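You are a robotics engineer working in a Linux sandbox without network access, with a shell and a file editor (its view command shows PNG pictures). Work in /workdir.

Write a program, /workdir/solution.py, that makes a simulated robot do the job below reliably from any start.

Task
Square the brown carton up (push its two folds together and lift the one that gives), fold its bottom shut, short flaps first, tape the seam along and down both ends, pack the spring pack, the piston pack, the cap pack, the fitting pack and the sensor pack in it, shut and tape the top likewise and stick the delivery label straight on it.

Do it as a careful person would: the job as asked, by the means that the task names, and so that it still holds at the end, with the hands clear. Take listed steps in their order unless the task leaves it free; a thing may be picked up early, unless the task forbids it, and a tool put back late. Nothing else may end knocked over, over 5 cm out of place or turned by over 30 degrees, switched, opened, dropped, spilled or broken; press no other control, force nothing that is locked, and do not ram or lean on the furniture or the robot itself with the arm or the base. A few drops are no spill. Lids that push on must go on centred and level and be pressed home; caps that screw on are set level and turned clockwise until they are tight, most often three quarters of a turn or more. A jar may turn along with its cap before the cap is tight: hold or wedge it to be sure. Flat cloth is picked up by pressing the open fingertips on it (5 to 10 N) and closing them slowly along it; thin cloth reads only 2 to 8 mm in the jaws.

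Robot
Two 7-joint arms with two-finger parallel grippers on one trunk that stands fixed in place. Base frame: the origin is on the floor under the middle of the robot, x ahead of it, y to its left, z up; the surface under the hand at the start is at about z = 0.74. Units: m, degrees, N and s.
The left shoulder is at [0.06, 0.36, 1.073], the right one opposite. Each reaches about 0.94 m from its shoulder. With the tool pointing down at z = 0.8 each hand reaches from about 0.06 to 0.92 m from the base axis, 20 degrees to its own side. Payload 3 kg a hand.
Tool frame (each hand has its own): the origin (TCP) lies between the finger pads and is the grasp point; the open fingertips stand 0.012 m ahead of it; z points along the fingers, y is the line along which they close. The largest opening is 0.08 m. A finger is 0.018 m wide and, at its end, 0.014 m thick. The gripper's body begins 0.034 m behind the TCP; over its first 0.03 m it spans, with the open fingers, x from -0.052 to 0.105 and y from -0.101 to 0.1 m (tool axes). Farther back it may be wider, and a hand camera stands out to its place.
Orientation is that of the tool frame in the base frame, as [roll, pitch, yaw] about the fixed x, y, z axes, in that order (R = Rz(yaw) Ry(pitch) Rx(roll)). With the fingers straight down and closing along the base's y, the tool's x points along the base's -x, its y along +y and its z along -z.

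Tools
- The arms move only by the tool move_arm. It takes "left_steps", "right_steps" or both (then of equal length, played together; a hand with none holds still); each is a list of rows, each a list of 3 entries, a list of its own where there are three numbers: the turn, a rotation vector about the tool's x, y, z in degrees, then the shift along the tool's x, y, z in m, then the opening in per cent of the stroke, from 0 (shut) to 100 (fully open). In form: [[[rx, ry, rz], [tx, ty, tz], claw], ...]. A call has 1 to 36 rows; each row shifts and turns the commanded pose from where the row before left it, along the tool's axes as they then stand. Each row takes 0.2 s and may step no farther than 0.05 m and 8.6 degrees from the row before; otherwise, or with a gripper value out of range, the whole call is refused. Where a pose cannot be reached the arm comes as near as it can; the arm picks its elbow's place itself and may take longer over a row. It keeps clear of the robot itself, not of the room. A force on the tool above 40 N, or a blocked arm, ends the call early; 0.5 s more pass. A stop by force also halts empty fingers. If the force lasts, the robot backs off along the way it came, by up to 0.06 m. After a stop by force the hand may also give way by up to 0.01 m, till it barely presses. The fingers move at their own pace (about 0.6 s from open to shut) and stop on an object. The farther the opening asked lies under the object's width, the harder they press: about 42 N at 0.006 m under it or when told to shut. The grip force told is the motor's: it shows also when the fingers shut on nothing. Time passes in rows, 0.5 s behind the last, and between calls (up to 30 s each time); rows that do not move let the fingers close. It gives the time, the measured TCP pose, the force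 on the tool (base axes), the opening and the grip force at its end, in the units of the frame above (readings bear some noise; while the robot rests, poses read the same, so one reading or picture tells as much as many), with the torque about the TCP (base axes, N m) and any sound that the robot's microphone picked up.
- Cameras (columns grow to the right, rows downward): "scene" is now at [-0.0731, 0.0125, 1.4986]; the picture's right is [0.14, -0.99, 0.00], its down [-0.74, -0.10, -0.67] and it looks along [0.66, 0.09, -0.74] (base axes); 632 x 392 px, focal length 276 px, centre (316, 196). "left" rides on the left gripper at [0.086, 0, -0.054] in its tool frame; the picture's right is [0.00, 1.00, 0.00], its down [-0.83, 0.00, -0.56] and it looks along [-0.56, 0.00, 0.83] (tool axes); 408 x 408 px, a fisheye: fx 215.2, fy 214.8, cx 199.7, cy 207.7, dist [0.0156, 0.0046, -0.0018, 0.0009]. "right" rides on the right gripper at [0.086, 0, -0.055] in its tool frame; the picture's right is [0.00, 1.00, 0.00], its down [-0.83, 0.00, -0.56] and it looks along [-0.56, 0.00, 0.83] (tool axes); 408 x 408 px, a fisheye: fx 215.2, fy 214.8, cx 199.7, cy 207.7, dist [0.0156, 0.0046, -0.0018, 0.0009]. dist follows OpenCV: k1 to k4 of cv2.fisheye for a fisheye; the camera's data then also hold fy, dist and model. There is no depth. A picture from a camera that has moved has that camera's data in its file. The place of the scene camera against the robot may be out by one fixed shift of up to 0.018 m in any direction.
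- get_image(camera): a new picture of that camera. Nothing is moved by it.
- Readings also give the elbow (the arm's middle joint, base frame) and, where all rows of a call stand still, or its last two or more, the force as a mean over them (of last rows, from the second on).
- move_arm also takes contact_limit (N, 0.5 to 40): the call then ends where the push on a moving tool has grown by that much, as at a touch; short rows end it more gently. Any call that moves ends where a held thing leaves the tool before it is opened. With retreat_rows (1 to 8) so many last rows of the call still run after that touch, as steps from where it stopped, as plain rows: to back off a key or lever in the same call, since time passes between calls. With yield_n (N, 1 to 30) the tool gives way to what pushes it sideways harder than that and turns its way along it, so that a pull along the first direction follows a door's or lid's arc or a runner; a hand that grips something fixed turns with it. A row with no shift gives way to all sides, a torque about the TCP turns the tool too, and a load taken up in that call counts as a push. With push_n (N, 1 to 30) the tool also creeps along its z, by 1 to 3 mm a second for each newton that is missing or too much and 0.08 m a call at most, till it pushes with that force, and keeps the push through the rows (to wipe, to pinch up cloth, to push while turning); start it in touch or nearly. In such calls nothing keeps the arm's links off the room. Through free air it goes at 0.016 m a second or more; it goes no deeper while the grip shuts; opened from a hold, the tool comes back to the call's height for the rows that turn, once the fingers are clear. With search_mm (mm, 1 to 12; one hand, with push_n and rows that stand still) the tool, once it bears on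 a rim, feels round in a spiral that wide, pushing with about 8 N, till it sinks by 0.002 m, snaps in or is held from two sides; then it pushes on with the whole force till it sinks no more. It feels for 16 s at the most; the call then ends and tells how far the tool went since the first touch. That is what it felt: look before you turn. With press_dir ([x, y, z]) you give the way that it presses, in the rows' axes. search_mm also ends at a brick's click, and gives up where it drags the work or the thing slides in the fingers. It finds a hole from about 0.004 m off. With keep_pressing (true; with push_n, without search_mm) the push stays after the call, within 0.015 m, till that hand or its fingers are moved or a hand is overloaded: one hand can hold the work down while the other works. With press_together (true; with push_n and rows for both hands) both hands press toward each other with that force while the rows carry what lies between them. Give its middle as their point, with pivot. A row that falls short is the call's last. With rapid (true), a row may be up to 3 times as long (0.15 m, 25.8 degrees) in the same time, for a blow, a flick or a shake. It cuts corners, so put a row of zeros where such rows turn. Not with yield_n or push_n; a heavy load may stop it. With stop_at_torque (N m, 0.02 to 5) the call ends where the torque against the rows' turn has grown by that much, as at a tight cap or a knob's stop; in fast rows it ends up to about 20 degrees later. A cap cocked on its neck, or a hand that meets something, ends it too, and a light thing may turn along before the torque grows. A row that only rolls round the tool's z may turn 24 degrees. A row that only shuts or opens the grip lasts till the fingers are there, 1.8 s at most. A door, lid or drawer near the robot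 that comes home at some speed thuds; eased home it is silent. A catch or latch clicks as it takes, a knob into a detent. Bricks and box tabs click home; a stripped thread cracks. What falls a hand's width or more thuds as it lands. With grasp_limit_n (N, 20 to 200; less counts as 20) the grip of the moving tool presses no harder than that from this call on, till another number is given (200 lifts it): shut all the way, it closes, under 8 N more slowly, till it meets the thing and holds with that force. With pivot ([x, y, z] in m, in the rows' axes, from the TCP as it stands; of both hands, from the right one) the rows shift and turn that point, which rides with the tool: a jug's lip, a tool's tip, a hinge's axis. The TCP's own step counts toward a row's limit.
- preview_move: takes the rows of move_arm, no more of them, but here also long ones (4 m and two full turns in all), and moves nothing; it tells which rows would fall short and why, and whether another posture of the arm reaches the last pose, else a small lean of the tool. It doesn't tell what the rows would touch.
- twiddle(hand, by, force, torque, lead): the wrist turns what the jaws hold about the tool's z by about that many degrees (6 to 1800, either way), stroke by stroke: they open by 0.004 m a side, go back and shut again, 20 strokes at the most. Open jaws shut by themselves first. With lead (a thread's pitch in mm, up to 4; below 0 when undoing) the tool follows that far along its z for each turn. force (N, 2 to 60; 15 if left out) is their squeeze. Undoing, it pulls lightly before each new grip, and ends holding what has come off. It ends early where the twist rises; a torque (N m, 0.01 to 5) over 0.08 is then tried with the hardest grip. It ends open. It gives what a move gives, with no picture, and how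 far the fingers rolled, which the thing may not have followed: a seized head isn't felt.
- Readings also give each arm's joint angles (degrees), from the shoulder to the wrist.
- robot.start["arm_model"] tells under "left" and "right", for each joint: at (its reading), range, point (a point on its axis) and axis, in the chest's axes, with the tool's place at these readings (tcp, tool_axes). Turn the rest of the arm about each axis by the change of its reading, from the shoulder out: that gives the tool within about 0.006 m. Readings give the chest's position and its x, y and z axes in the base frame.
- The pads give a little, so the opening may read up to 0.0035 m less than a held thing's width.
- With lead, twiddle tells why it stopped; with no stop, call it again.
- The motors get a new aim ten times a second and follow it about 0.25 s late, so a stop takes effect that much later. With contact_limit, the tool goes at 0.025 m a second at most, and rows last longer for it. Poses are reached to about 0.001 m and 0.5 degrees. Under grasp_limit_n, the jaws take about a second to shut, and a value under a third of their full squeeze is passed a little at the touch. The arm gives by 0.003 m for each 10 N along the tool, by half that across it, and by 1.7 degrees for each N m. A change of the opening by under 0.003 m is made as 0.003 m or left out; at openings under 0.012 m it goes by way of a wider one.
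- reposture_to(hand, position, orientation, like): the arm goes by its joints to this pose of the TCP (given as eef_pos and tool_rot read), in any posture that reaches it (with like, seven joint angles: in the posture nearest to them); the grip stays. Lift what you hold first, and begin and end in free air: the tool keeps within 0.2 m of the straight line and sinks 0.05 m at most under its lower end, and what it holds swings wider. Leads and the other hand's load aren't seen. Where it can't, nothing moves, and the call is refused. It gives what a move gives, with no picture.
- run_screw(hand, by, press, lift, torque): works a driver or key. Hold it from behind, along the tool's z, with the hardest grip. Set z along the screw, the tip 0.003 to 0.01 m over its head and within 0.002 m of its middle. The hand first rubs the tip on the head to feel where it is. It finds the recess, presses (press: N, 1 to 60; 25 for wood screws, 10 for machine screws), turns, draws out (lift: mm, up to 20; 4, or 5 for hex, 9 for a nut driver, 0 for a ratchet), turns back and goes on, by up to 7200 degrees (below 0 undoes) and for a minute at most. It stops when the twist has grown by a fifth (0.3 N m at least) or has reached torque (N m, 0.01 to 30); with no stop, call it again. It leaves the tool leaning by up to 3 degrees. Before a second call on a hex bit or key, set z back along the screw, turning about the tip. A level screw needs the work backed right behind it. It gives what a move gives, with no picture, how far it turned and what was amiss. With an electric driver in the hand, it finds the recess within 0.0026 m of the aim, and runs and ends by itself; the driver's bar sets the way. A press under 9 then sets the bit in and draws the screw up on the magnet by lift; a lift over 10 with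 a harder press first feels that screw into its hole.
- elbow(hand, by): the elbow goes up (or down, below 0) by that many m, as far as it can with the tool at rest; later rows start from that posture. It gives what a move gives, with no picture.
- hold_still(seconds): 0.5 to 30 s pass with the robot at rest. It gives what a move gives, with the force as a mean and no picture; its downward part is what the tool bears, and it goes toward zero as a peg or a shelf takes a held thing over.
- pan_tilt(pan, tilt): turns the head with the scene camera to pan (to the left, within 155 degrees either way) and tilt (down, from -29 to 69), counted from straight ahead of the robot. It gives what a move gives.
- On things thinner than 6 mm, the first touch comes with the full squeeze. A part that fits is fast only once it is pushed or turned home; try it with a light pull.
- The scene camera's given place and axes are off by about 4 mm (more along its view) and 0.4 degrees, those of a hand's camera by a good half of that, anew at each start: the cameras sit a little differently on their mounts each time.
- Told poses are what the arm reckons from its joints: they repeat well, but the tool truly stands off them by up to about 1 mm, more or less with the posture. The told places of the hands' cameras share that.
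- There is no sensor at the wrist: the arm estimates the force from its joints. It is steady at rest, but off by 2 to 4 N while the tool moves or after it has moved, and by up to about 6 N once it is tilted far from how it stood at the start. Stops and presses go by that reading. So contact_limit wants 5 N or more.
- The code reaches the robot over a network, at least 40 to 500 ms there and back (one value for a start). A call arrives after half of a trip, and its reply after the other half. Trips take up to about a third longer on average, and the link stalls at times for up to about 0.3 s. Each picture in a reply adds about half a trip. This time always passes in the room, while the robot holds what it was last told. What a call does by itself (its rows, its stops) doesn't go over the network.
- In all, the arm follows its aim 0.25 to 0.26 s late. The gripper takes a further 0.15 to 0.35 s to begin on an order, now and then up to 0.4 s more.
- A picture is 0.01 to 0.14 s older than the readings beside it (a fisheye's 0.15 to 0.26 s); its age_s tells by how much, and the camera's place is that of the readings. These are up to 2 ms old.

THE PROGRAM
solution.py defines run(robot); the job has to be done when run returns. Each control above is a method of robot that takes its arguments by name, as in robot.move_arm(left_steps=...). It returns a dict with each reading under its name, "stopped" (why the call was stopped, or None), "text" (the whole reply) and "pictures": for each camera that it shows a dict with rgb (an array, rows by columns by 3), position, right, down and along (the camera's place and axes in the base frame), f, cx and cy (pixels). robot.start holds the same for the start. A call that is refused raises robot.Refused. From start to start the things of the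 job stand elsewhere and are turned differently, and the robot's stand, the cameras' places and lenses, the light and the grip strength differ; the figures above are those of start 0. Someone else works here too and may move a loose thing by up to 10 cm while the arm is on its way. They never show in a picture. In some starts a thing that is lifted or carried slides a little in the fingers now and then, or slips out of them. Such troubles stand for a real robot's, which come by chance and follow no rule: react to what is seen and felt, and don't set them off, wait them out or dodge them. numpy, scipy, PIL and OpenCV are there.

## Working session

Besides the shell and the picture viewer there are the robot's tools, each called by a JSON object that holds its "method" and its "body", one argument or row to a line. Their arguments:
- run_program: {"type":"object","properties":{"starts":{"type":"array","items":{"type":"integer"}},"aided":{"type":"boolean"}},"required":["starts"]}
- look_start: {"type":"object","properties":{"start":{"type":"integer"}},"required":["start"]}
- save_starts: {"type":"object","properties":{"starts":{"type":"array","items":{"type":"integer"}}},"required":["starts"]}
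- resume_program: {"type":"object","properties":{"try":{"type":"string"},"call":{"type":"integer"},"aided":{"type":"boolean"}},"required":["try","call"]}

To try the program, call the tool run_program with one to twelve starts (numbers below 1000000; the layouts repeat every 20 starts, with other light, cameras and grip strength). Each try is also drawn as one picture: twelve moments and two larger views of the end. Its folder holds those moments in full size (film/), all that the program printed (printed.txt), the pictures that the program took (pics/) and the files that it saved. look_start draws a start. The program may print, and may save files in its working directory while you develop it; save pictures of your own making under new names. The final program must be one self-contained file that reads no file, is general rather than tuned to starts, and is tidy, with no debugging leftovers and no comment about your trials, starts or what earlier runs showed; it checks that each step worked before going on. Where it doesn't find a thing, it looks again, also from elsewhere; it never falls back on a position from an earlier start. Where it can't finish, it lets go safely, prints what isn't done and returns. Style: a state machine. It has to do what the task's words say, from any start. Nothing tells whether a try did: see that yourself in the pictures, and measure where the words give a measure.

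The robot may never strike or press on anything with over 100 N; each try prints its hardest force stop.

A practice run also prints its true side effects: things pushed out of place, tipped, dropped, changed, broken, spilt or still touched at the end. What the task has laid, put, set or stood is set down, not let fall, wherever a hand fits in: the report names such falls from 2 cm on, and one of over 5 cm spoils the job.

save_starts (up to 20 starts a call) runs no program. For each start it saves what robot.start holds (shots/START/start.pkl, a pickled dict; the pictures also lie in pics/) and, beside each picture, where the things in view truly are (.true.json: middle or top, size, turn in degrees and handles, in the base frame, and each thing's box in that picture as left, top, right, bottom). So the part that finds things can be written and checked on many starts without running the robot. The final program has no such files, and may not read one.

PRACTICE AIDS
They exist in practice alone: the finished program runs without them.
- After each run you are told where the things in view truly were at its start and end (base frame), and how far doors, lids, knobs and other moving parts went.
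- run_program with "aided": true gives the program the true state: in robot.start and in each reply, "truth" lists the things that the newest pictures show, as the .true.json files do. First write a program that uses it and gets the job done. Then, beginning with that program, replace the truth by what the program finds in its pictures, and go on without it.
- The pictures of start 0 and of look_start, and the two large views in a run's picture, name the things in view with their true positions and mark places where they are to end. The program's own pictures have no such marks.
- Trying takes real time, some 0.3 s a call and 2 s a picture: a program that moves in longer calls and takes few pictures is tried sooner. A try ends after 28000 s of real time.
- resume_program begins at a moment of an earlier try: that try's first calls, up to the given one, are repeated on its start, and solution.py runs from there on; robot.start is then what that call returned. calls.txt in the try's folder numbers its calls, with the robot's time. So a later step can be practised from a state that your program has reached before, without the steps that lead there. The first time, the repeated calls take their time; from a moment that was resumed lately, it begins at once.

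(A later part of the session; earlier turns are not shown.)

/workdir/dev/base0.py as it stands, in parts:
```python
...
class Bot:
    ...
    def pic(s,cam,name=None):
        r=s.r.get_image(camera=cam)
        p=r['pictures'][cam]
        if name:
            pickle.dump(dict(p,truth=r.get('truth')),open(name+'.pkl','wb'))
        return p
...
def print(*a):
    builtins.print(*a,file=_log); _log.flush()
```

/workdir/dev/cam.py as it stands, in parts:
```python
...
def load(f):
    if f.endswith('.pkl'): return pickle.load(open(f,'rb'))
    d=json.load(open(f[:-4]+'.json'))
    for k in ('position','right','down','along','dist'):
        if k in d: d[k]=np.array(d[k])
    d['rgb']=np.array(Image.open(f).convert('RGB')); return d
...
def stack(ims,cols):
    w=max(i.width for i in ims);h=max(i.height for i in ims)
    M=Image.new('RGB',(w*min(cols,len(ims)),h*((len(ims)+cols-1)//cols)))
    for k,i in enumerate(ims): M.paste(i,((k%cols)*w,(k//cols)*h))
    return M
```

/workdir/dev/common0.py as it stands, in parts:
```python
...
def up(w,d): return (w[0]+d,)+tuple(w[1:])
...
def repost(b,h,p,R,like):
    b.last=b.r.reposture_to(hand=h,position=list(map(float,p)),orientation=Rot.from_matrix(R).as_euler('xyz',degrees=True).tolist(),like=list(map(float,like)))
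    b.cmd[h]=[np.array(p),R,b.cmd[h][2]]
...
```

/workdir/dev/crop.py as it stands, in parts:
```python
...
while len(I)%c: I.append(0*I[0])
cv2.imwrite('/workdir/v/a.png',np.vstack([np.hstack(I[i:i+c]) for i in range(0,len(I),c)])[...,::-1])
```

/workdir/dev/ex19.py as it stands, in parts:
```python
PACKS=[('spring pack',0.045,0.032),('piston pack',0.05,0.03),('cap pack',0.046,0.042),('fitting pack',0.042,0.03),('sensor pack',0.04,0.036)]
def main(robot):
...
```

```bash
mkdir -p /workdir/src; cd /workdir
cat > src/00_base.py <<'E'
"""Erects a carton, tapes its bottom, packs it, tapes its top and labels it.

The job is a state machine (class Job). Each state looks with the hand cameras,
acts, checks the result and names the next state. Units: m, degrees, N.
"""
import itertools
import math
from typing import NamedTuple

import cv2
import numpy as np
from scipy.spatial.transform import Rotation

# ---------------------------------------------------------------- geometry

X, Y, Z = np.eye(3)
HANDS = ("left", "right")
SIDE = {"left": 1, "right": -1}


def vec(*numbers):
    return np.array(numbers, float)


def unit(v):
    return v / np.linalg.norm(v)


def sin(degrees):
    return math.sin(math.radians(degrees))


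def cos(degrees):
    return math.cos(math.radians(degrees))


def wrap(degrees, period=360):
    return (degrees + period / 2) % period - period / 2


def heading(yaw):
    return vec(cos(yaw), sin(yaw), 0)


def turn(axis, degrees):
    return Rotation.from_rotvec(axis * degrees, degrees=True).as_matrix()


def aim(fingers, camera):
    """Tool axes with the fingers along one direction and the camera toward another."""
    z = unit(fingers)
    x = unit(camera - z * (camera @ z))
    return np.column_stack([x, np.cross(z, x), z])


def leaning(toward, degrees):
    """The direction straight down, leant toward a level direction."""
    return -Z * cos(degrees) + toward * sin(degrees)


def sweep(first, last, step):
    """Evenly spaced values after the first, up to and including the last."""
    return np.linspace(first, last, 1 + max(1, math.ceil(abs(last - first) / step)))[1:]


class Pose(NamedTuple):
    """Where a tool is to be; an opening of None leaves the jaws as they are."""
    at: np.ndarray
    axes: np.ndarray
    opening: float = None

    def shifted(self, by):
        return self._replace(at=self.at + by)

    def backed(self, by):
        return self.shifted(-by * self.axes[:, 2])

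    def at_height(self, z):
        return self.shifted((z - self.at[2]) * Z)

    def opened(self, opening):
        return self._replace(opening=opening)


def placing(tool_point, at, axes, opening=None):
    """The pose that brings a point of the tool to a place."""
    return Pose(at - axes @ tool_point, axes, opening)


class Spot(NamedTuple):
    """Where a thing stands on the table and which way its long axis points."""
    x: float
    y: float
    yaw: float

    @property
    def along(self):
        return heading(self.yaw)

    @property
    def left(self):
        return heading(self.yaw + 90)

    def point(self, along=0.0, left=0.0, height=0.0):
        return vec(self.x, self.y, TABLE + height) + along * self.along + left * self.left

    def local(self, points):
        return (points - self.point()) @ np.column_stack([self.along, self.left, Z])

    def distance(self, other):
        return math.hypot(self.x - other.x, self.y - other.y)


class Block(NamedTuple):
    """An upright box, given by its ranges in the axes of a spot."""
    spot: Spot
    along: tuple
    left: tuple
    height: tuple

    def faces(self):
        corners = np.array([self.spot.point(*c) for c in itertools.product(self.along, self.left, self.height)])
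        return corners[[[0, 1, 3, 2], [4, 5, 7, 6], [0, 1, 5, 4], [2, 3, 7, 6], [0, 2, 6, 4], [1, 3, 7, 5]]]

    def rim(self, height=None):
        """Points all round the block's top."""
        top = self.faces()[5]
        points = np.vstack([np.linspace(a, b, 2 + int(np.linalg.norm(b - a) / 0.01))
                            for a, b in zip(top, np.roll(top, 1, 0))])
        return points if height is None else points * vec(1, 1, 0) + (TABLE + height) * Z

    def clearance(self, points):
        """Distance of the nearest point from the room that the block and its shadow take up."""
        low = vec(self.along[0], self.left[0], -1)
        high = vec(self.along[1], self.left[1], self.height[1])
        local = self.spot.local(points)
        return np.maximum(low - local, local - high).max(-1).min()

    def gap(self, other):
        """Distance between the footprints of two blocks."""
        return min(self.clearance(other.rim(0)), other.clearance(self.rim(0)))


def span(size):
    return -size / 2, size / 2


# ------------------------------------------------- measures of the things

TABLE = 0.74
CARD = 0.0035
LENGTH, WIDTH, WALL, FLAP = 0.24, 0.16, 0.101, 0.08
SLEEVE = WALL + 2 * FLAP
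HINGE = {True: 0.1035, False: 0.182}    # upper long creases over the table: upright or bottom up
SHORT_DROP = 0.004                      # the short flaps' creases lie this much lower
FLAT = (0.404, SLEEVE, 0.011)
FEEDER = (0.118, 0.12, 0.075)
LABEL_PANEL, LABEL_WIDTH = 0.038, 0.076
LABEL_OFFSET = -0.026                   # from the feeder's middle


class Pack(NamedTuple):
    name: str
    length: float
    width: float
    height: float
    colour: tuple

    def block(self, spot, base=0.0):
        return Block(spot, span(self.length), span(self.width), (base, base + self.height))


# Colours are (warmth, greenness): log ratios of the channels, counted from the table's.
CARD_COLOUR, RED, WHITE = (0.335, 0.02), (0.75, -0.48), (-0.14, -0.02)
PACKS = (Pack("spring pack", 0.060, 0.045, 0.032, (1.2, 0.45)),
         Pack("piston pack", 0.070, 0.050, 0.030, (-0.85, -0.04)),
         Pack("cap pack", 0.090, 0.046, 0.042, WHITE),
         Pack("fitting pack", 0.055, 0.042, 0.030, (-0.45, 0.42)),
         Pack("sensor pack", 0.050, 0.040, 0.036, (1.2, -0.02)))


def flat_block(spot):
    """The flat carton; its spot points from the bottom flaps to the top flaps."""
    return Block(spot, span(FLAT[1]), span(FLAT[0]), (0, FLAT[2]))


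def feeder_block(spot):
    """The feeder; its spot points from the label's free end to its far end."""
    return Block(spot, span(FEEDER[0]), span(FEEDER[1]), (0, FEEDER[2]))


def label_block(spot, height):
    return Block(spot, span(3 * LABEL_PANEL), span(LABEL_WIDTH), (height - 0.0005, height))


def gun_blocks(spot):
    """Handle, roll and head of the lying tape gun; its spot points from handle to head."""
    return (Block(spot, (-0.1535, -0.022), (-0.027, -0.005), (0.014, 0.044)),
            Block(spot, (-0.016, 0.09), (-0.043, 0.063), (0, 0.058)),
            Block(spot, (0.09, 0.155), (-0.063, -0.015), (0, 0.058)))


def gun_faces(spot):
    """The gun's red parts: its handle and the hub of its roll."""
    ring = [spot.point(0.037 + 0.03 * cos(a), 0.01 + 0.03 * sin(a), 0.057) for a in range(0, 360, 30)]
    hub = [[ring[i], ring[i + 1], ring[10 - i], ring[11 - i]] for i in range(5)]
    return np.vstack([gun_blocks(spot)[0].faces(), hub])


def lying_faces(spot, skew):
    """The open sleeve on its front wall, the side walls at the skew angle to it."""
    rise = -spot.left * WIDTH * cos(skew) + Z * (WIDTH * sin(skew) + CARD)
    low = [spot.point(0, s * (LENGTH / 2 + CARD), 0.001) for s in (1, -1)]
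    corners = [low[0], low[1], low[1] + rise, low[0] + rise]
    half = spot.along * SLEEVE / 2
    return np.array([[a - half, a + half, b + half, b - half] for a, b in zip(corners, corners[1:] + corners[:1])])


def standing_faces(spot, upright, skew=90.0, left=0.0, right=0.0, short=0.0):
    """The standing carton; flap angles count from vertical (0) inward to shut (90)."""
    across = (WIDTH + 2 * CARD) / 2 * (spot.along * cos(skew) + spot.left * sin(skew))
    half = (LENGTH / 2 + CARD) * spot.along
    corners = [spot.point() + a * half + b * across for a, b in ((-1, 1), (1, 1), (1, -1), (-1, -1))]
    faces = []
    for k, angle in enumerate((left, short, right, short)):
        a, b = corners[k], corners[(k + 1) % 4]
        crease = Z * (HINGE[upright] + CARD * max(0, sin(angle)) - SHORT_DROP * (k % 2))
        flap = FLAP * (Z * cos(angle) + unit(np.cross(b - a, Z)) * sin(angle))
        inset = unit(b - a) * CARD
        faces += [[a, b, b + crease, a + crease],
                  [a + crease + inset, b + crease - inset, b + crease - inset + flap, a + crease + inset + flap]]
    return np.array(faces)


E
cat > src/10_vision.py <<'E'
# ------------------------------------------------------------------ vision

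def ramp(values, zero, one):
    return np.clip((values - zero) / (one - zero), 0, 1).astype(np.float32)


def blur(image, sigma):
    return cv2.GaussianBlur(image.astype(np.float32), (0, 0), sigma)


def sample(image, pixels):
    pixels = pixels.astype(np.float32).reshape(len(pixels), -1, 2)
    return cv2.remap(image.astype(np.float32), pixels, None, cv2.INTER_LINEAR, borderValue=0)


def edge_points(faces, count=10):
    """Points along the edges of the faces, as faces x edges x count x 3."""
    share = ((np.arange(count) + 0.5) / count)[:, None]
    return faces[:, :, None] * (1 - share) + np.roll(faces, -1, 1)[:, :, None] * share


class View:
    """A picture of a hand camera, with the hand's own parts masked out."""

    def __init__(self, picture, hand_pose):
        self.picture = picture
        self.eye = np.array(picture["position"])
        self.axes = np.column_stack([picture[axis] for axis in ("right", "down", "along")])
        red, green, blue = np.moveaxis(np.log(blur(picture["rgb"], 0.8) + 2), -1, 0)
        self.warm, self.green = red - blue, green - (red + blue) / 2
        self.light = (red + green + blue) / 3
        rows, columns = np.indices(red.shape)
        self.free = np.hypot(columns - picture["cx"], rows - picture["cy"]) < 1.07 * picture["f"]
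        jaw = hand_pose.opening / 2
        parts = [((-0.02, 0.02), (-0.1, 0.1), (-0.06, -0.033))]
        for s in (1, -1):
            parts += [((-0.01, 0.01), (s * jaw, s * (jaw + 0.015)), (-0.02, 0.013)),
                      ((-0.011, 0.011), (s * jaw, s * (jaw + 0.028)), (-0.04, -0.008))]
        for part in parts:
            faces = Block(Spot(0, 0, 0), *part).faces() - TABLE * Z
            self.hide(faces @ hand_pose.axes.T + hand_pose.at, 5)
        self.free[int(picture["cy"] + 0.68 * picture["f"]):] = False

    def project(self, points):
        x, y, z = np.moveaxis((points - self.eye) @ self.axes, -1, 0)
        radius = np.hypot(x, y) + 1e-9
        angle = np.arctan2(radius, z)
        bend = np.minimum(angle, 1.5) ** 2
        scale = angle * np.polyval([*self.picture["dist"][::-1], 1], bend) / radius
        return np.stack([self.picture["cx"] + self.picture["f"] * x * scale,
                         self.picture["cy"] + self.picture["fy"] * y * scale], -1)

    def silhouette(self, faces):
        mask = np.zeros(self.warm.shape, np.uint8)
        corners = np.concatenate([faces[:, :, None], edge_points(faces, 6)], 2)
        for outline in self.project(corners).reshape(len(faces), -1, 2):
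            cv2.fillPoly(mask, [np.round(outline * 16).astype(np.int32)], 1, shift=4)
        return mask

    def hide(self, faces, margin=2):
        self.free &= cv2.dilate(self.silhouette(faces), np.ones((2 * margin + 1,) * 2)) == 0

    def table_cast(self):
        """The table's colour in this camera, found as the commonest one beside the card's."""
        pixels = self.project(ground(0))
        seen = sample(self.free, pixels) > 0.99
        warm, green = (sample(blur(c, 1.5), pixels)[seen] for c in (self.warm, self.green))
        guesses = np.arange(-0.4, 0.6, 0.005)
        votes = [sum(math.sqrt(np.sum(abs(warm - g - offset) < 0.025)) for offset in (0, 0, CARD_COLOUR[0]))
                 for g in guesses]
        table = abs(warm - guesses[np.argmax(votes)]) < 0.04
        return np.median(warm[table]), np.median(green[table])

    def balance(self, cast):
        """Counts colour and lightness from the table's."""
        self.warm = self.warm - cast[0]
        self.green = self.green - cast[1]
        table = self.free & (self.table() > 0.5)
        self.light = self.light - np.median(self.light[table if table.sum() > 500 else self.free])
        return self

    def table(self):
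        return ramp(np.hypot(blur(self.warm, 1), blur(self.green, 1)), 0.08, 0.02)

    def card(self):
        return ramp(self.warm, 0.04, 0.3)

    def tape(self):
        return ramp(self.warm, 0.42, 0.56)

    def dark(self):
        return ramp(self.light, -0.35, -1.0) * ramp(self.warm, 0.0, -0.1)

    def bright(self):
        return ramp(self.light, -0.1, 0.3) * ramp(self.warm, 0.05, -0.05)

    def paper(self):
        return ramp(blur(self.warm, 1), -0.02, -0.06) * ramp(blur(self.warm, 1), -0.2, -0.15)

    def tinted(self, colour):
        """How much each pixel is of the colour, from 0 to 1."""
        if colour == WHITE:
            return (ramp(self.warm, -0.01, -0.12) * ramp(self.warm, -0.34, -0.24)
                    * ramp(self.green, 0.12, 0.06) * ramp(self.light, -1.1, -0.8))
        strength = math.hypot(*colour)
        along = (self.warm * colour[0] + self.green * colour[1]) / strength
        across = abs(self.warm * colour[1] - self.green * colour[0]) / strength
        return ramp(along / strength, 0.12, 0.6) * ramp(across - 0.12 * along, 0.14, 0.06)


CELL = 0.004
GROUND_X, GROUND_Y = np.arange(0.28, 1.15, CELL), np.arange(-0.85, 0.55, CELL)


def ground(height):
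    """A level grid of points over the table."""
    x, y = np.meshgrid(GROUND_X, GROUND_Y, indexing="ij")
    return np.stack([x, y, np.full_like(x, TABLE + height)], -1)


def plan_view(views, shade, height):
    """The shade of the views laid on a level grid, nearer views counting more."""
    points = ground(height)
    total, weights = 0, 1e-6
    for view in views:
        pixels = view.project(points)
        weight = (sample(view.free, pixels) > 0.99) / np.linalg.norm(points - view.eye, axis=-1) ** 6
        total = total + weight * sample(shade(view), pixels)
        weights = weights + weight
    return (total / weights).astype(np.float32)


def peaks(plan, size, count):
    """The middles of the strongest patches of about that size."""
    cells = int(size / CELL) | 1
    plan = blur(cv2.blur(plan, (cells, cells)), 2)
    for _ in range(count):
        i, j = np.unravel_index(plan.argmax(), plan.shape)
        if plan[i, j] < 0.03:
            return
        yield GROUND_X[i], GROUND_Y[j]
        plan[max(0, i - cells // 2):i + cells // 2, max(0, j - cells // 2):j + cells // 2] = 0


def trace(view, shade, model, values, reach, offsets):
    """For the model's outline in a view: edge strength across it, and how it moves with the values."""
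    faces = model(*values)
    pixels = view.project(edge_points(faces))
    tangent = np.gradient(pixels, axis=2).reshape(-1, 2)
    pixels = pixels.reshape(-1, 2)
    length = np.linalg.norm(tangent, axis=1) + 1e-9
    normal = tangent[:, ::-1] * vec(1, -1) / length[:, None]
    inside = sample(view.silhouette(faces), pixels[:, None] + vec(-2, 2)[:, None] * normal[:, None])
    normal *= np.sign(inside[:, 0] - inside[:, 1])[:, None]
    clear = sample(view.free, pixels[:, None] + vec(-3, 0, 3)[:, None] * normal[:, None]).min(1) > 0.99
    used = clear & (abs(inside[:, 0] - inside[:, 1]) > 0.8)
    if not used.any():
        return np.zeros((0, len(offsets))), np.zeros((0, len(values))), np.zeros(0)
    lines = pixels[used, None] + offsets[:, None] * normal[used, None]
    step = [sample(shade, lines + side * 1.8 * normal[used, None]) for side in (-1, 1)]
    strength = np.clip(step[0] - step[1], 0, 1) * sample(view.free, lines)
    motion = [20 * ((view.project(edge_points(model(*(values + nudge / 20)))).reshape(-1, 2) - pixels) * normal).sum(1)
              for nudge in np.diag(reach)]
    return strength, np.array(motion).T[used], length[used]


def fit(views, shade, model, guess, reach, levels=5):
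    """Moves a model's outline onto the edges of a shade, in ever finer searches.

    The first three values (x, y, yaw) are searched together, further ones each by itself.
    Returns the values and the share of the outline that lies on an edge.
    """
    values, reach = vec(*guess), vec(*reach)
    shades = [shade(view) for view in views]
    offsets = np.arange(-40, 40.1, 0.5)
    steps = np.linspace(-1, 1, 7)
    groups = [[0, 1, 2]] + [[k] for k in range(3, len(values))]
    quality = 0.0
    for _ in range(levels):
        traces = [trace(view, image, model, values, reach, offsets) for view, image in zip(views, shades)]
        strength, motion, weight = (np.concatenate(part) for part in zip(*traces))
        if weight.sum() < 25:
            return values, 0.0
        smooth = cv2.GaussianBlur(strength.astype(np.float32), (41, 1), max(1.0, abs(motion[:, :2]).max() / 3))
        rows, place = np.arange(len(weight)), np.full(len(weight), len(offsets) // 2, float)
        for group in groups:
            grid = np.array(list(itertools.product(steps, repeat=len(group))))
            places = np.clip(place + 2 * grid @ motion[:, group].T, 0, len(offsets) - 1.001)
            low = places.astype(int)
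            score = (smooth[rows, low] * (low + 1 - places) + smooth[rows, low + 1] * (places - low)) @ weight
            best = np.argmax(score - 0.002 * weight.sum() * (grid ** 2).sum(1))
            values[group] += grid[best] * reach[group]
            place = places[best]
        quality = ramp(strength[rows, np.round(place).astype(int)], 0.1, 0.45) @ weight / weight.sum()
        reach = reach / 2
    return values, quality


def search(views, shade, model, seeds, reach):
    """The best fit from many first guesses."""
    rough = sorted((fit(views, shade, model, seed, reach, 3) for seed in seeds), key=lambda f: -f[1])
    fine = [fit(views, shade, model, values, vec(*reach) / 2) for values, _ in rough[:3]]
    return max(fine, key=lambda f: f[1], default=(None, 0.0))


def find_spot(views, shade, faces, seeds, reach, least):
    values, quality = search(views, shade, lambda *v: faces(Spot(*v)), seeds, reach)
    return Spot(*values) if quality >= least else None


def find_flat(views):
    places = peaks(plan_view(views, View.card, FLAT[2]), 0.3, 1)
    seeds = [(x, y, yaw) for x, y in places for yaw in range(-45, 46, 15)]
    return find_spot(views, View.card, lambda s: flat_block(s).faces(), seeds, (0.045, 0.045, 10), 0.6)


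def find_gun(views):
    def red(view):
        return view.tinted(RED)
    places = peaks(plan_view(views, red, 0.05), 0.05, 3)
    seeds = [(x - 0.037 * cos(yaw), y - 0.037 * sin(yaw), yaw) for x, y in places for yaw in range(-180, 180, 30)]
    return find_spot(views, red, gun_faces, seeds, (0.02, 0.02, 18), 0.6)


def find_feeder(views):
    """The feeder's spot; of its four sides, the label overhangs the near one."""
    places = peaks(plan_view(views, lambda v: np.maximum(v.dark(), 0.6 * v.bright()), 0.06)
                   * (blur(plan_view(views, View.table, 0), 12) > 0.2), 0.13, 4)
    seeds = [(x, y, yaw) for x, y in places for yaw in (-30, 0, 30)]
    spot = find_spot(views, View.dark, lambda s: feeder_block(s).faces(), seeds, (0.03, 0.03, 18), 0.55)
    return spot and spot._replace(yaw=wrap(spot.yaw, 90))


def find_label(views, guess, height):
    return find_spot(views, View.bright, lambda s: label_block(s, height).faces(), [guess], (0.02, 0.02, 12), 0.5)


def find_pack(views, pack, allowed=1):
    def shade(view):
        return view.tinted(pack.colour)
    places = peaks(plan_view(views, shade, 0.7 * pack.height) * allowed, pack.length, 3)
    seeds = [(x, y, yaw) for x, y in places for yaw in range(0, 180, 30)]
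    return find_spot(views, shade, lambda s: pack.block(s).faces(), seeds, (0.018, 0.018, 18), 0.55)


def table_area(views):
    """The cells of the level grid that lie on the table: the hull of all that has its colour."""
    table = cv2.morphologyEx((plan_view(views, View.table, 0) > 0.5).astype(np.uint8), cv2.MORPH_OPEN, np.ones((5, 5)))
    _, labels, stats, _ = cv2.connectedComponentsWithStats(table)
    i, j = np.nonzero((stats[labels, cv2.CC_STAT_AREA] > 600) & (table > 0))
    area = np.zeros_like(table)
    if len(i):
        cv2.fillConvexPoly(area, cv2.convexHull(np.column_stack([j, i])), 1)
    return area


def find_leaflet(views, area):
    """The leaflet's foot as (x, lowest y, highest y), or None."""
    paper = cv2.morphologyEx((plan_view(views, View.paper, 0) * area > 0.5).astype(np.uint8),
                             cv2.MORPH_OPEN, np.ones((2, 3)))
    count, labels, stats, _ = cv2.connectedComponentsWithStats(paper)
    wide = [k for k in range(1, count) if stats[k, cv2.CC_STAT_WIDTH] * CELL > 0.25
            and stats[k, cv2.CC_STAT_HEIGHT] * CELL > 0.08]
    if not wide:
        return None
    sheet = labels == max(wide, key=lambda k: stats[k, cv2.CC_STAT_AREA])
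    columns = np.flatnonzero(sheet.any(0))
    feet = GROUND_X[sheet.argmax(0)[columns]]
    foot = np.percentile(feet, 30)
    width = GROUND_Y[columns[abs(feet - foot) < 0.025]]
    return foot, width.min(), width.max()


E
cat > dev/tv.py <<'E'
import pickle,glob,json,time,sys
exec(open('/workdir/src/00_base.py').read()+open('/workdir/src/10_vision.py').read())
def hand_pose(p,o):
    Rc=np.column_stack([-np.array(p['down']),p['right'],p['along']]); R=Rc@turn(Y,34.25)
    return Pose(np.array(p['position'])-R@vec(0.0858,0,-0.0546),R,o)
def truth_of(k):
    T={}
    for f in glob.glob(f'/workdir/shots/{k%20}/pics/*.true.json'):
        d=json.load(open(f)); d=d if isinstance(d,list) else d.get('things',d)
        for t in d: T[t['name']]=t
    return T
def shot(k):
    s=pickle.load(open(f'/workdir/shots/{k}/start.pkl','rb'))
    return [View(s['pictures'][h],hand_pose(s['pictures'][h],.08)) for h in HANDS]
def draw(view,models,gain=1.4):
    im=cv2.resize(np.clip(view.picture['rgb']*gain*(0.6+0.4*view.free[...,None]),0,255).astype(np.uint8),None,fx=2,fy=2,interpolation=cv2.INTER_CUBIC)
    for faces in models:
        for o in view.project(np.concatenate([faces[:,:,None],edge_points(faces,6)],2)).reshape(len(faces),-1,2):
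            cv2.polylines(im,[np.round((o*2+0.5)*16).astype(np.int32)],True,(0,255,255),1,cv2.LINE_AA,4)
    return im
def save(ims,cols,f='/workdir/v/a.png',s=1):
    ims=list(ims)
    while len(ims)%cols: ims.append(0*ims[0])
    im=np.vstack([np.hstack(ims[i:i+cols]) for i in range(0,len(ims),cols)])
    cv2.imwrite(f,cv2.resize(im,None,fx=s,fy=s,interpolation=cv2.INTER_AREA)[...,::-1])
def err(s,t,dy=0,per=180,off=0):
    if s is None: return 'NONE'
    if t is None: return '?'
    c=vec(*t['centre'])+off*heading(t['yaw'])
    return '%.0f,%.0f,%.0f'%((s.x-c[0])*1e3,(s.y-c[1])*1e3,wrap(s.yaw-t['yaw']-dy,per))
E
cat > /tmp/t1.py <<'E'
exec(open('/workdir/dev/tv.py').read())
sets=[(k,shot(k)) for k in range(20)]
for d in sorted(glob.glob('/workdir/runs/052*')):
    ps=[pickle.load(open(d+'/a_%s.pkl'%h,'rb')) for h in 'lr']; sets.append((int(d[-2:]),[View(p,hand_pose(p,.08)) for p in ps]))
ims=[]
for k,vs in sets:
    t0=time.time(); T=truth_of(k)
    for v in vs: v.balance(v.table_cast())
    area=table_area(vs); leaf=find_leaflet(vs,area); flat=find_flat(vs); gun=find_gun(vs); fe=find_feeder(vs)
    lab=fe and find_label(vs,Spot(*fe.point(LABEL_OFFSET)[:2],fe.yaw),FEEDER[2])
    out=[k,'edge %.3f'%GROUND_X[area[:,160].argmax()],leaf and np.round(leaf,3),'flat',err(flat,T.get('brown carton'),90,off=.08),'gun',gun and np.round(gun,3),'fe',err(fe,T.get('label feeder'),90),err(lab,T.get('delivery label'),90)]
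    M=[f for f in (flat and flat_block(flat).faces(),gun and gun_faces(gun),fe and feeder_block(fe).faces(),lab and label_block(lab,.075).faces()) if f is not None]
    for v in vs:
        if fe: v.hide(feeder_block(fe).faces())
        if lab: v.hide(label_block(lab,.075).faces())
        if gun: [v.hide(b.faces()) for b in gun_blocks(gun)]
    allowed=area*(GROUND_X[:,None]<(leaf[0] if leaf else 2))
    for p in sorted(PACKS,key=lambda p:p.colour==WHITE):
        s=find_pack(vs,p,allowed); out+=[p.name[:3],err(s,T[p.name])]
        if s: M.append(p.block(s).faces()); [v.hide(M[-1]) for v in vs]
    print(*out,'%.1fs'%(time.time()-t0)); ims.append([draw(v,M) for v in vs])
save(sum([ims[i] for i in (1,20,22)],[]),3,s=.8)
E
python3 /tmp/t1.py
```

```text
0 edge 0.396 [ 0.82  -0.434  0.038] flat 0,-5,0 gun [ 0.593 -0.474  6.   ] fe 11,-1,0 1,-0,0 spr NONE pis 1,-1,-0 fit 2,-1,-2 sen 1,-2,2 cap 1,-0,0 9.2s
1 edge 0.536 [ 0.972 -0.542 -0.062] flat 1,-5,1 gun None fe NONE NONE spr 1,-1,1 pis NONE fit 1,-2,-1 sen -88,-549,-12 cap 0,1,2 8.6s
2 edge 0.444 [ 0.848 -0.502 -0.058] flat -1,-4,-1 gun [ 0.643 -0.528  6.75 ] fe NONE NONE spr NONE pis 1,-2,-0 fit -1,-1,0 sen -1,-2,-0 cap NONE 9.1s
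3 edge 0.540 [ 0.968 -0.446 -0.086] flat -2,-0,0 gun [ 0.743 -0.528  6.   ] fe NONE NONE spr NONE pis -2,1,0 fit -1,3,0 sen -2,-0,-4 cap -2,3,0 8.1s
4 edge 0.496 [ 0.924 -0.27  -0.026] flat 4,-12,-0 gun [ 0.697 -0.419  7.5  ] fe ? 5,0,-0 spr NONE pis 1,1,-0 fit 2,-2,-0 sen 1,-3,-2 cap 4,1,-1 7.1s
5 edge 0.392 [ 0.848 -0.474 -0.026] flat -1,-4,-0 gun [ 0.591 -0.576  6.   ] fe NONE NONE spr NONE pis -0,1,-0 fit -0,1,-1 sen -2,0,-0 cap -1,1,0 7.9s
6 edge 0.484 [ 0.912 -0.542 -0.114] flat -3,-11,0 gun None fe 5,-4,-2 -1,-4,0 spr 1,-3,1 pis -3,-4,-1 fit -5,32,4 sen 158,-743,-44 cap -1,-4,-0 7.3s
7 edge 0.336 [ 0.752 -0.45  -0.014] flat -6,-2,-0 gun [ 0.537 -0.524  7.5  ] fe -6,3,0 -2,-0,0 spr NONE pis -5,-5,-3 fit -2,3,-4 sen NONE cap -0,1,0 7.9s
8 edge 0.492 [ 0.932 -0.33   0.074] flat -2,-5,-0 gun [ 0.69  -0.571  6.75 ] fe 9,-2,-2 -1,-2,1 spr NONE pis -2,-3,0 fit -3,-1,1 sen NONE cap -1,-3,0 8.1s
9 edge 0.484 [ 0.892 -0.542 -0.118] flat ? gun None fe ? -8,-2,-0 spr 0,2,2 pis -0,-2,1 fit -0,-1,-1 sen -3,-0,-2 cap -1,-2,-1 7.4s
10 edge 0.388 [ 0.836 -0.35   0.07 ] flat -1,-4,-0 gun [ 0.593 -0.482  4.5  ] fe ? 2,0,0 spr 1,3,-0 pis 2,-2,-1 fit 2,-1,0 sen NONE cap 2,0,0 7.6s
11 edge 0.440 [ 0.88  -0.558 -0.094] flat -3,-6,0 gun [ 0.641 -0.622  7.5  ] fe ? -2,-4,-2 spr -2,-3,2 pis -2,-2,-0 fit NONE sen -1,-2,0 cap -0,-3,-1 6.2s
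12 edge 0.364 [ 0.768 -0.398  0.046] flat -1,-5,1 gun [ 0.538 -0.479  8.25 ] fe 5,-4,-1 -4,-2,-1 spr -3,-3,-0 pis -2,-3,-0 fit -1,-4,2 sen NONE cap -3,-3,0 5.3s
13 edge 0.440 [ 0.888 -0.454 -0.014] flat 0,-3,1 gun [ 0.639 -0.52   7.5  ] fe 6,-2,-1 -5,0,0 spr NONE pis -1,0,0 fit -2,-1,-1 sen NONE cap -2,-2,0 5.7s
14 edge 0.392 [ 0.82  -0.462 -0.034] flat -2,-8,0 gun [ 0.591 -0.578  6.   ] fe NONE NONE spr -1,-4,0 pis -0,2,0 fit -1,-1,0 sen 1,-3,-0 cap NONE 6.3s
15 edge 0.488 [ 0.916 -0.422 -0.01 ] flat -6,-3,-1 gun [ 0.685 -0.527  6.   ] fe 8,-3,-1 -2,-1,-1 spr -2,-0,1 pis -1,-1,-1 fit -2,-0,-1 sen -3,-2,-0 cap -1,-0,-1 6.7s
16 edge 0.488 [ 0.944 -0.454 -0.078] flat -1,-7,0 gun [  0.758  -0.568 157.5  ] fe 10,2,-1 1,-1,0 spr -1,-2,-0 pis 1,0,0 fit NONE sen NONE cap -0,-0,0 5.0s
17 edge 0.444 [ 0.908 -0.538  0.062] flat ? gun [ 0.644 -0.477  6.   ] fe 11,3,-2 1,3,0 spr NONE pis 2,1,0 fit 2,4,-1 sen 2,2,0 cap 1,1,0 5.2s
18 edge 0.492 [ 0.944 -0.522  0.142] flat 1,-14,-0 gun [ 0.696 -0.468  7.5  ] fe ? -2,-6,-1 spr NONE pis 1,-5,0 fit 4,-6,-4 sen NONE cap 2,-5,3 5.5s
19 edge 0.444 [ 0.908 -0.53  -0.058] flat 2,-4,-0 gun [ 0.645 -0.578  7.125] fe 10,-3,0 -2,-0,0 spr 1,-0,-0 pis -1,0,1 fit -0,-1,-0 sen NONE cap -1,-1,1 6.8s
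25 edge 0.396 [ 0.852 -0.466 -0.026] flat 1,-6,0 gun [ 0.595 -0.578  6.75 ] fe -5,-2,-0 0,-0,0 spr NONE pis 1,0,-0 fit -0,0,-1 sen NONE cap 1,-1,0 7.5s
28 edge 0.492 [ 0.944 -0.382  0.074] flat 1,-4,1 gun [ 0.693 -0.578  7.5  ] fe 8,3,-1 -2,1,0 spr NONE pis -1,0,-1 fit 1,1,1 sen NONE cap 0,0,0 7.5s
30 edge 0.392 [ 0.848 -0.354  0.078] flat -1,-1,-0 gun [ 0.592 -0.477  4.5  ] fe NONE NONE spr -1,2,1 pis 0,3,-0 fit -2,3,0 sen NONE cap NONE 7.7s
32 edge 0.340 [ 0.772 -0.386  0.038] flat -2,-4,1 gun [ 0.546 -0.476  5.25 ] fe -9,-4,2 -8,-2,0 spr NONE pis -5,-1,-2 fit -6,-2,2 sen NONE cap -5,-1,0 5.8s
34 edge 0.396 [ 0.82  -0.458 -0.026] flat 3,-9,0 gun [ 0.597 -0.573  7.5  ] fe NONE NONE spr NONE pis 3,-1,0 fit 3,-2,0 sen NONE cap NONE 5.3s
41 edge 0.540 [ 0.976 -0.522 -0.062] flat -2,-4,0 gun [ 0.741 -0.579  6.375] fe -7,-3,2 -2,-2,0 spr NONE pis -0,-2,2 fit NONE sen NONE cap -1,-2,4 7.3s
```

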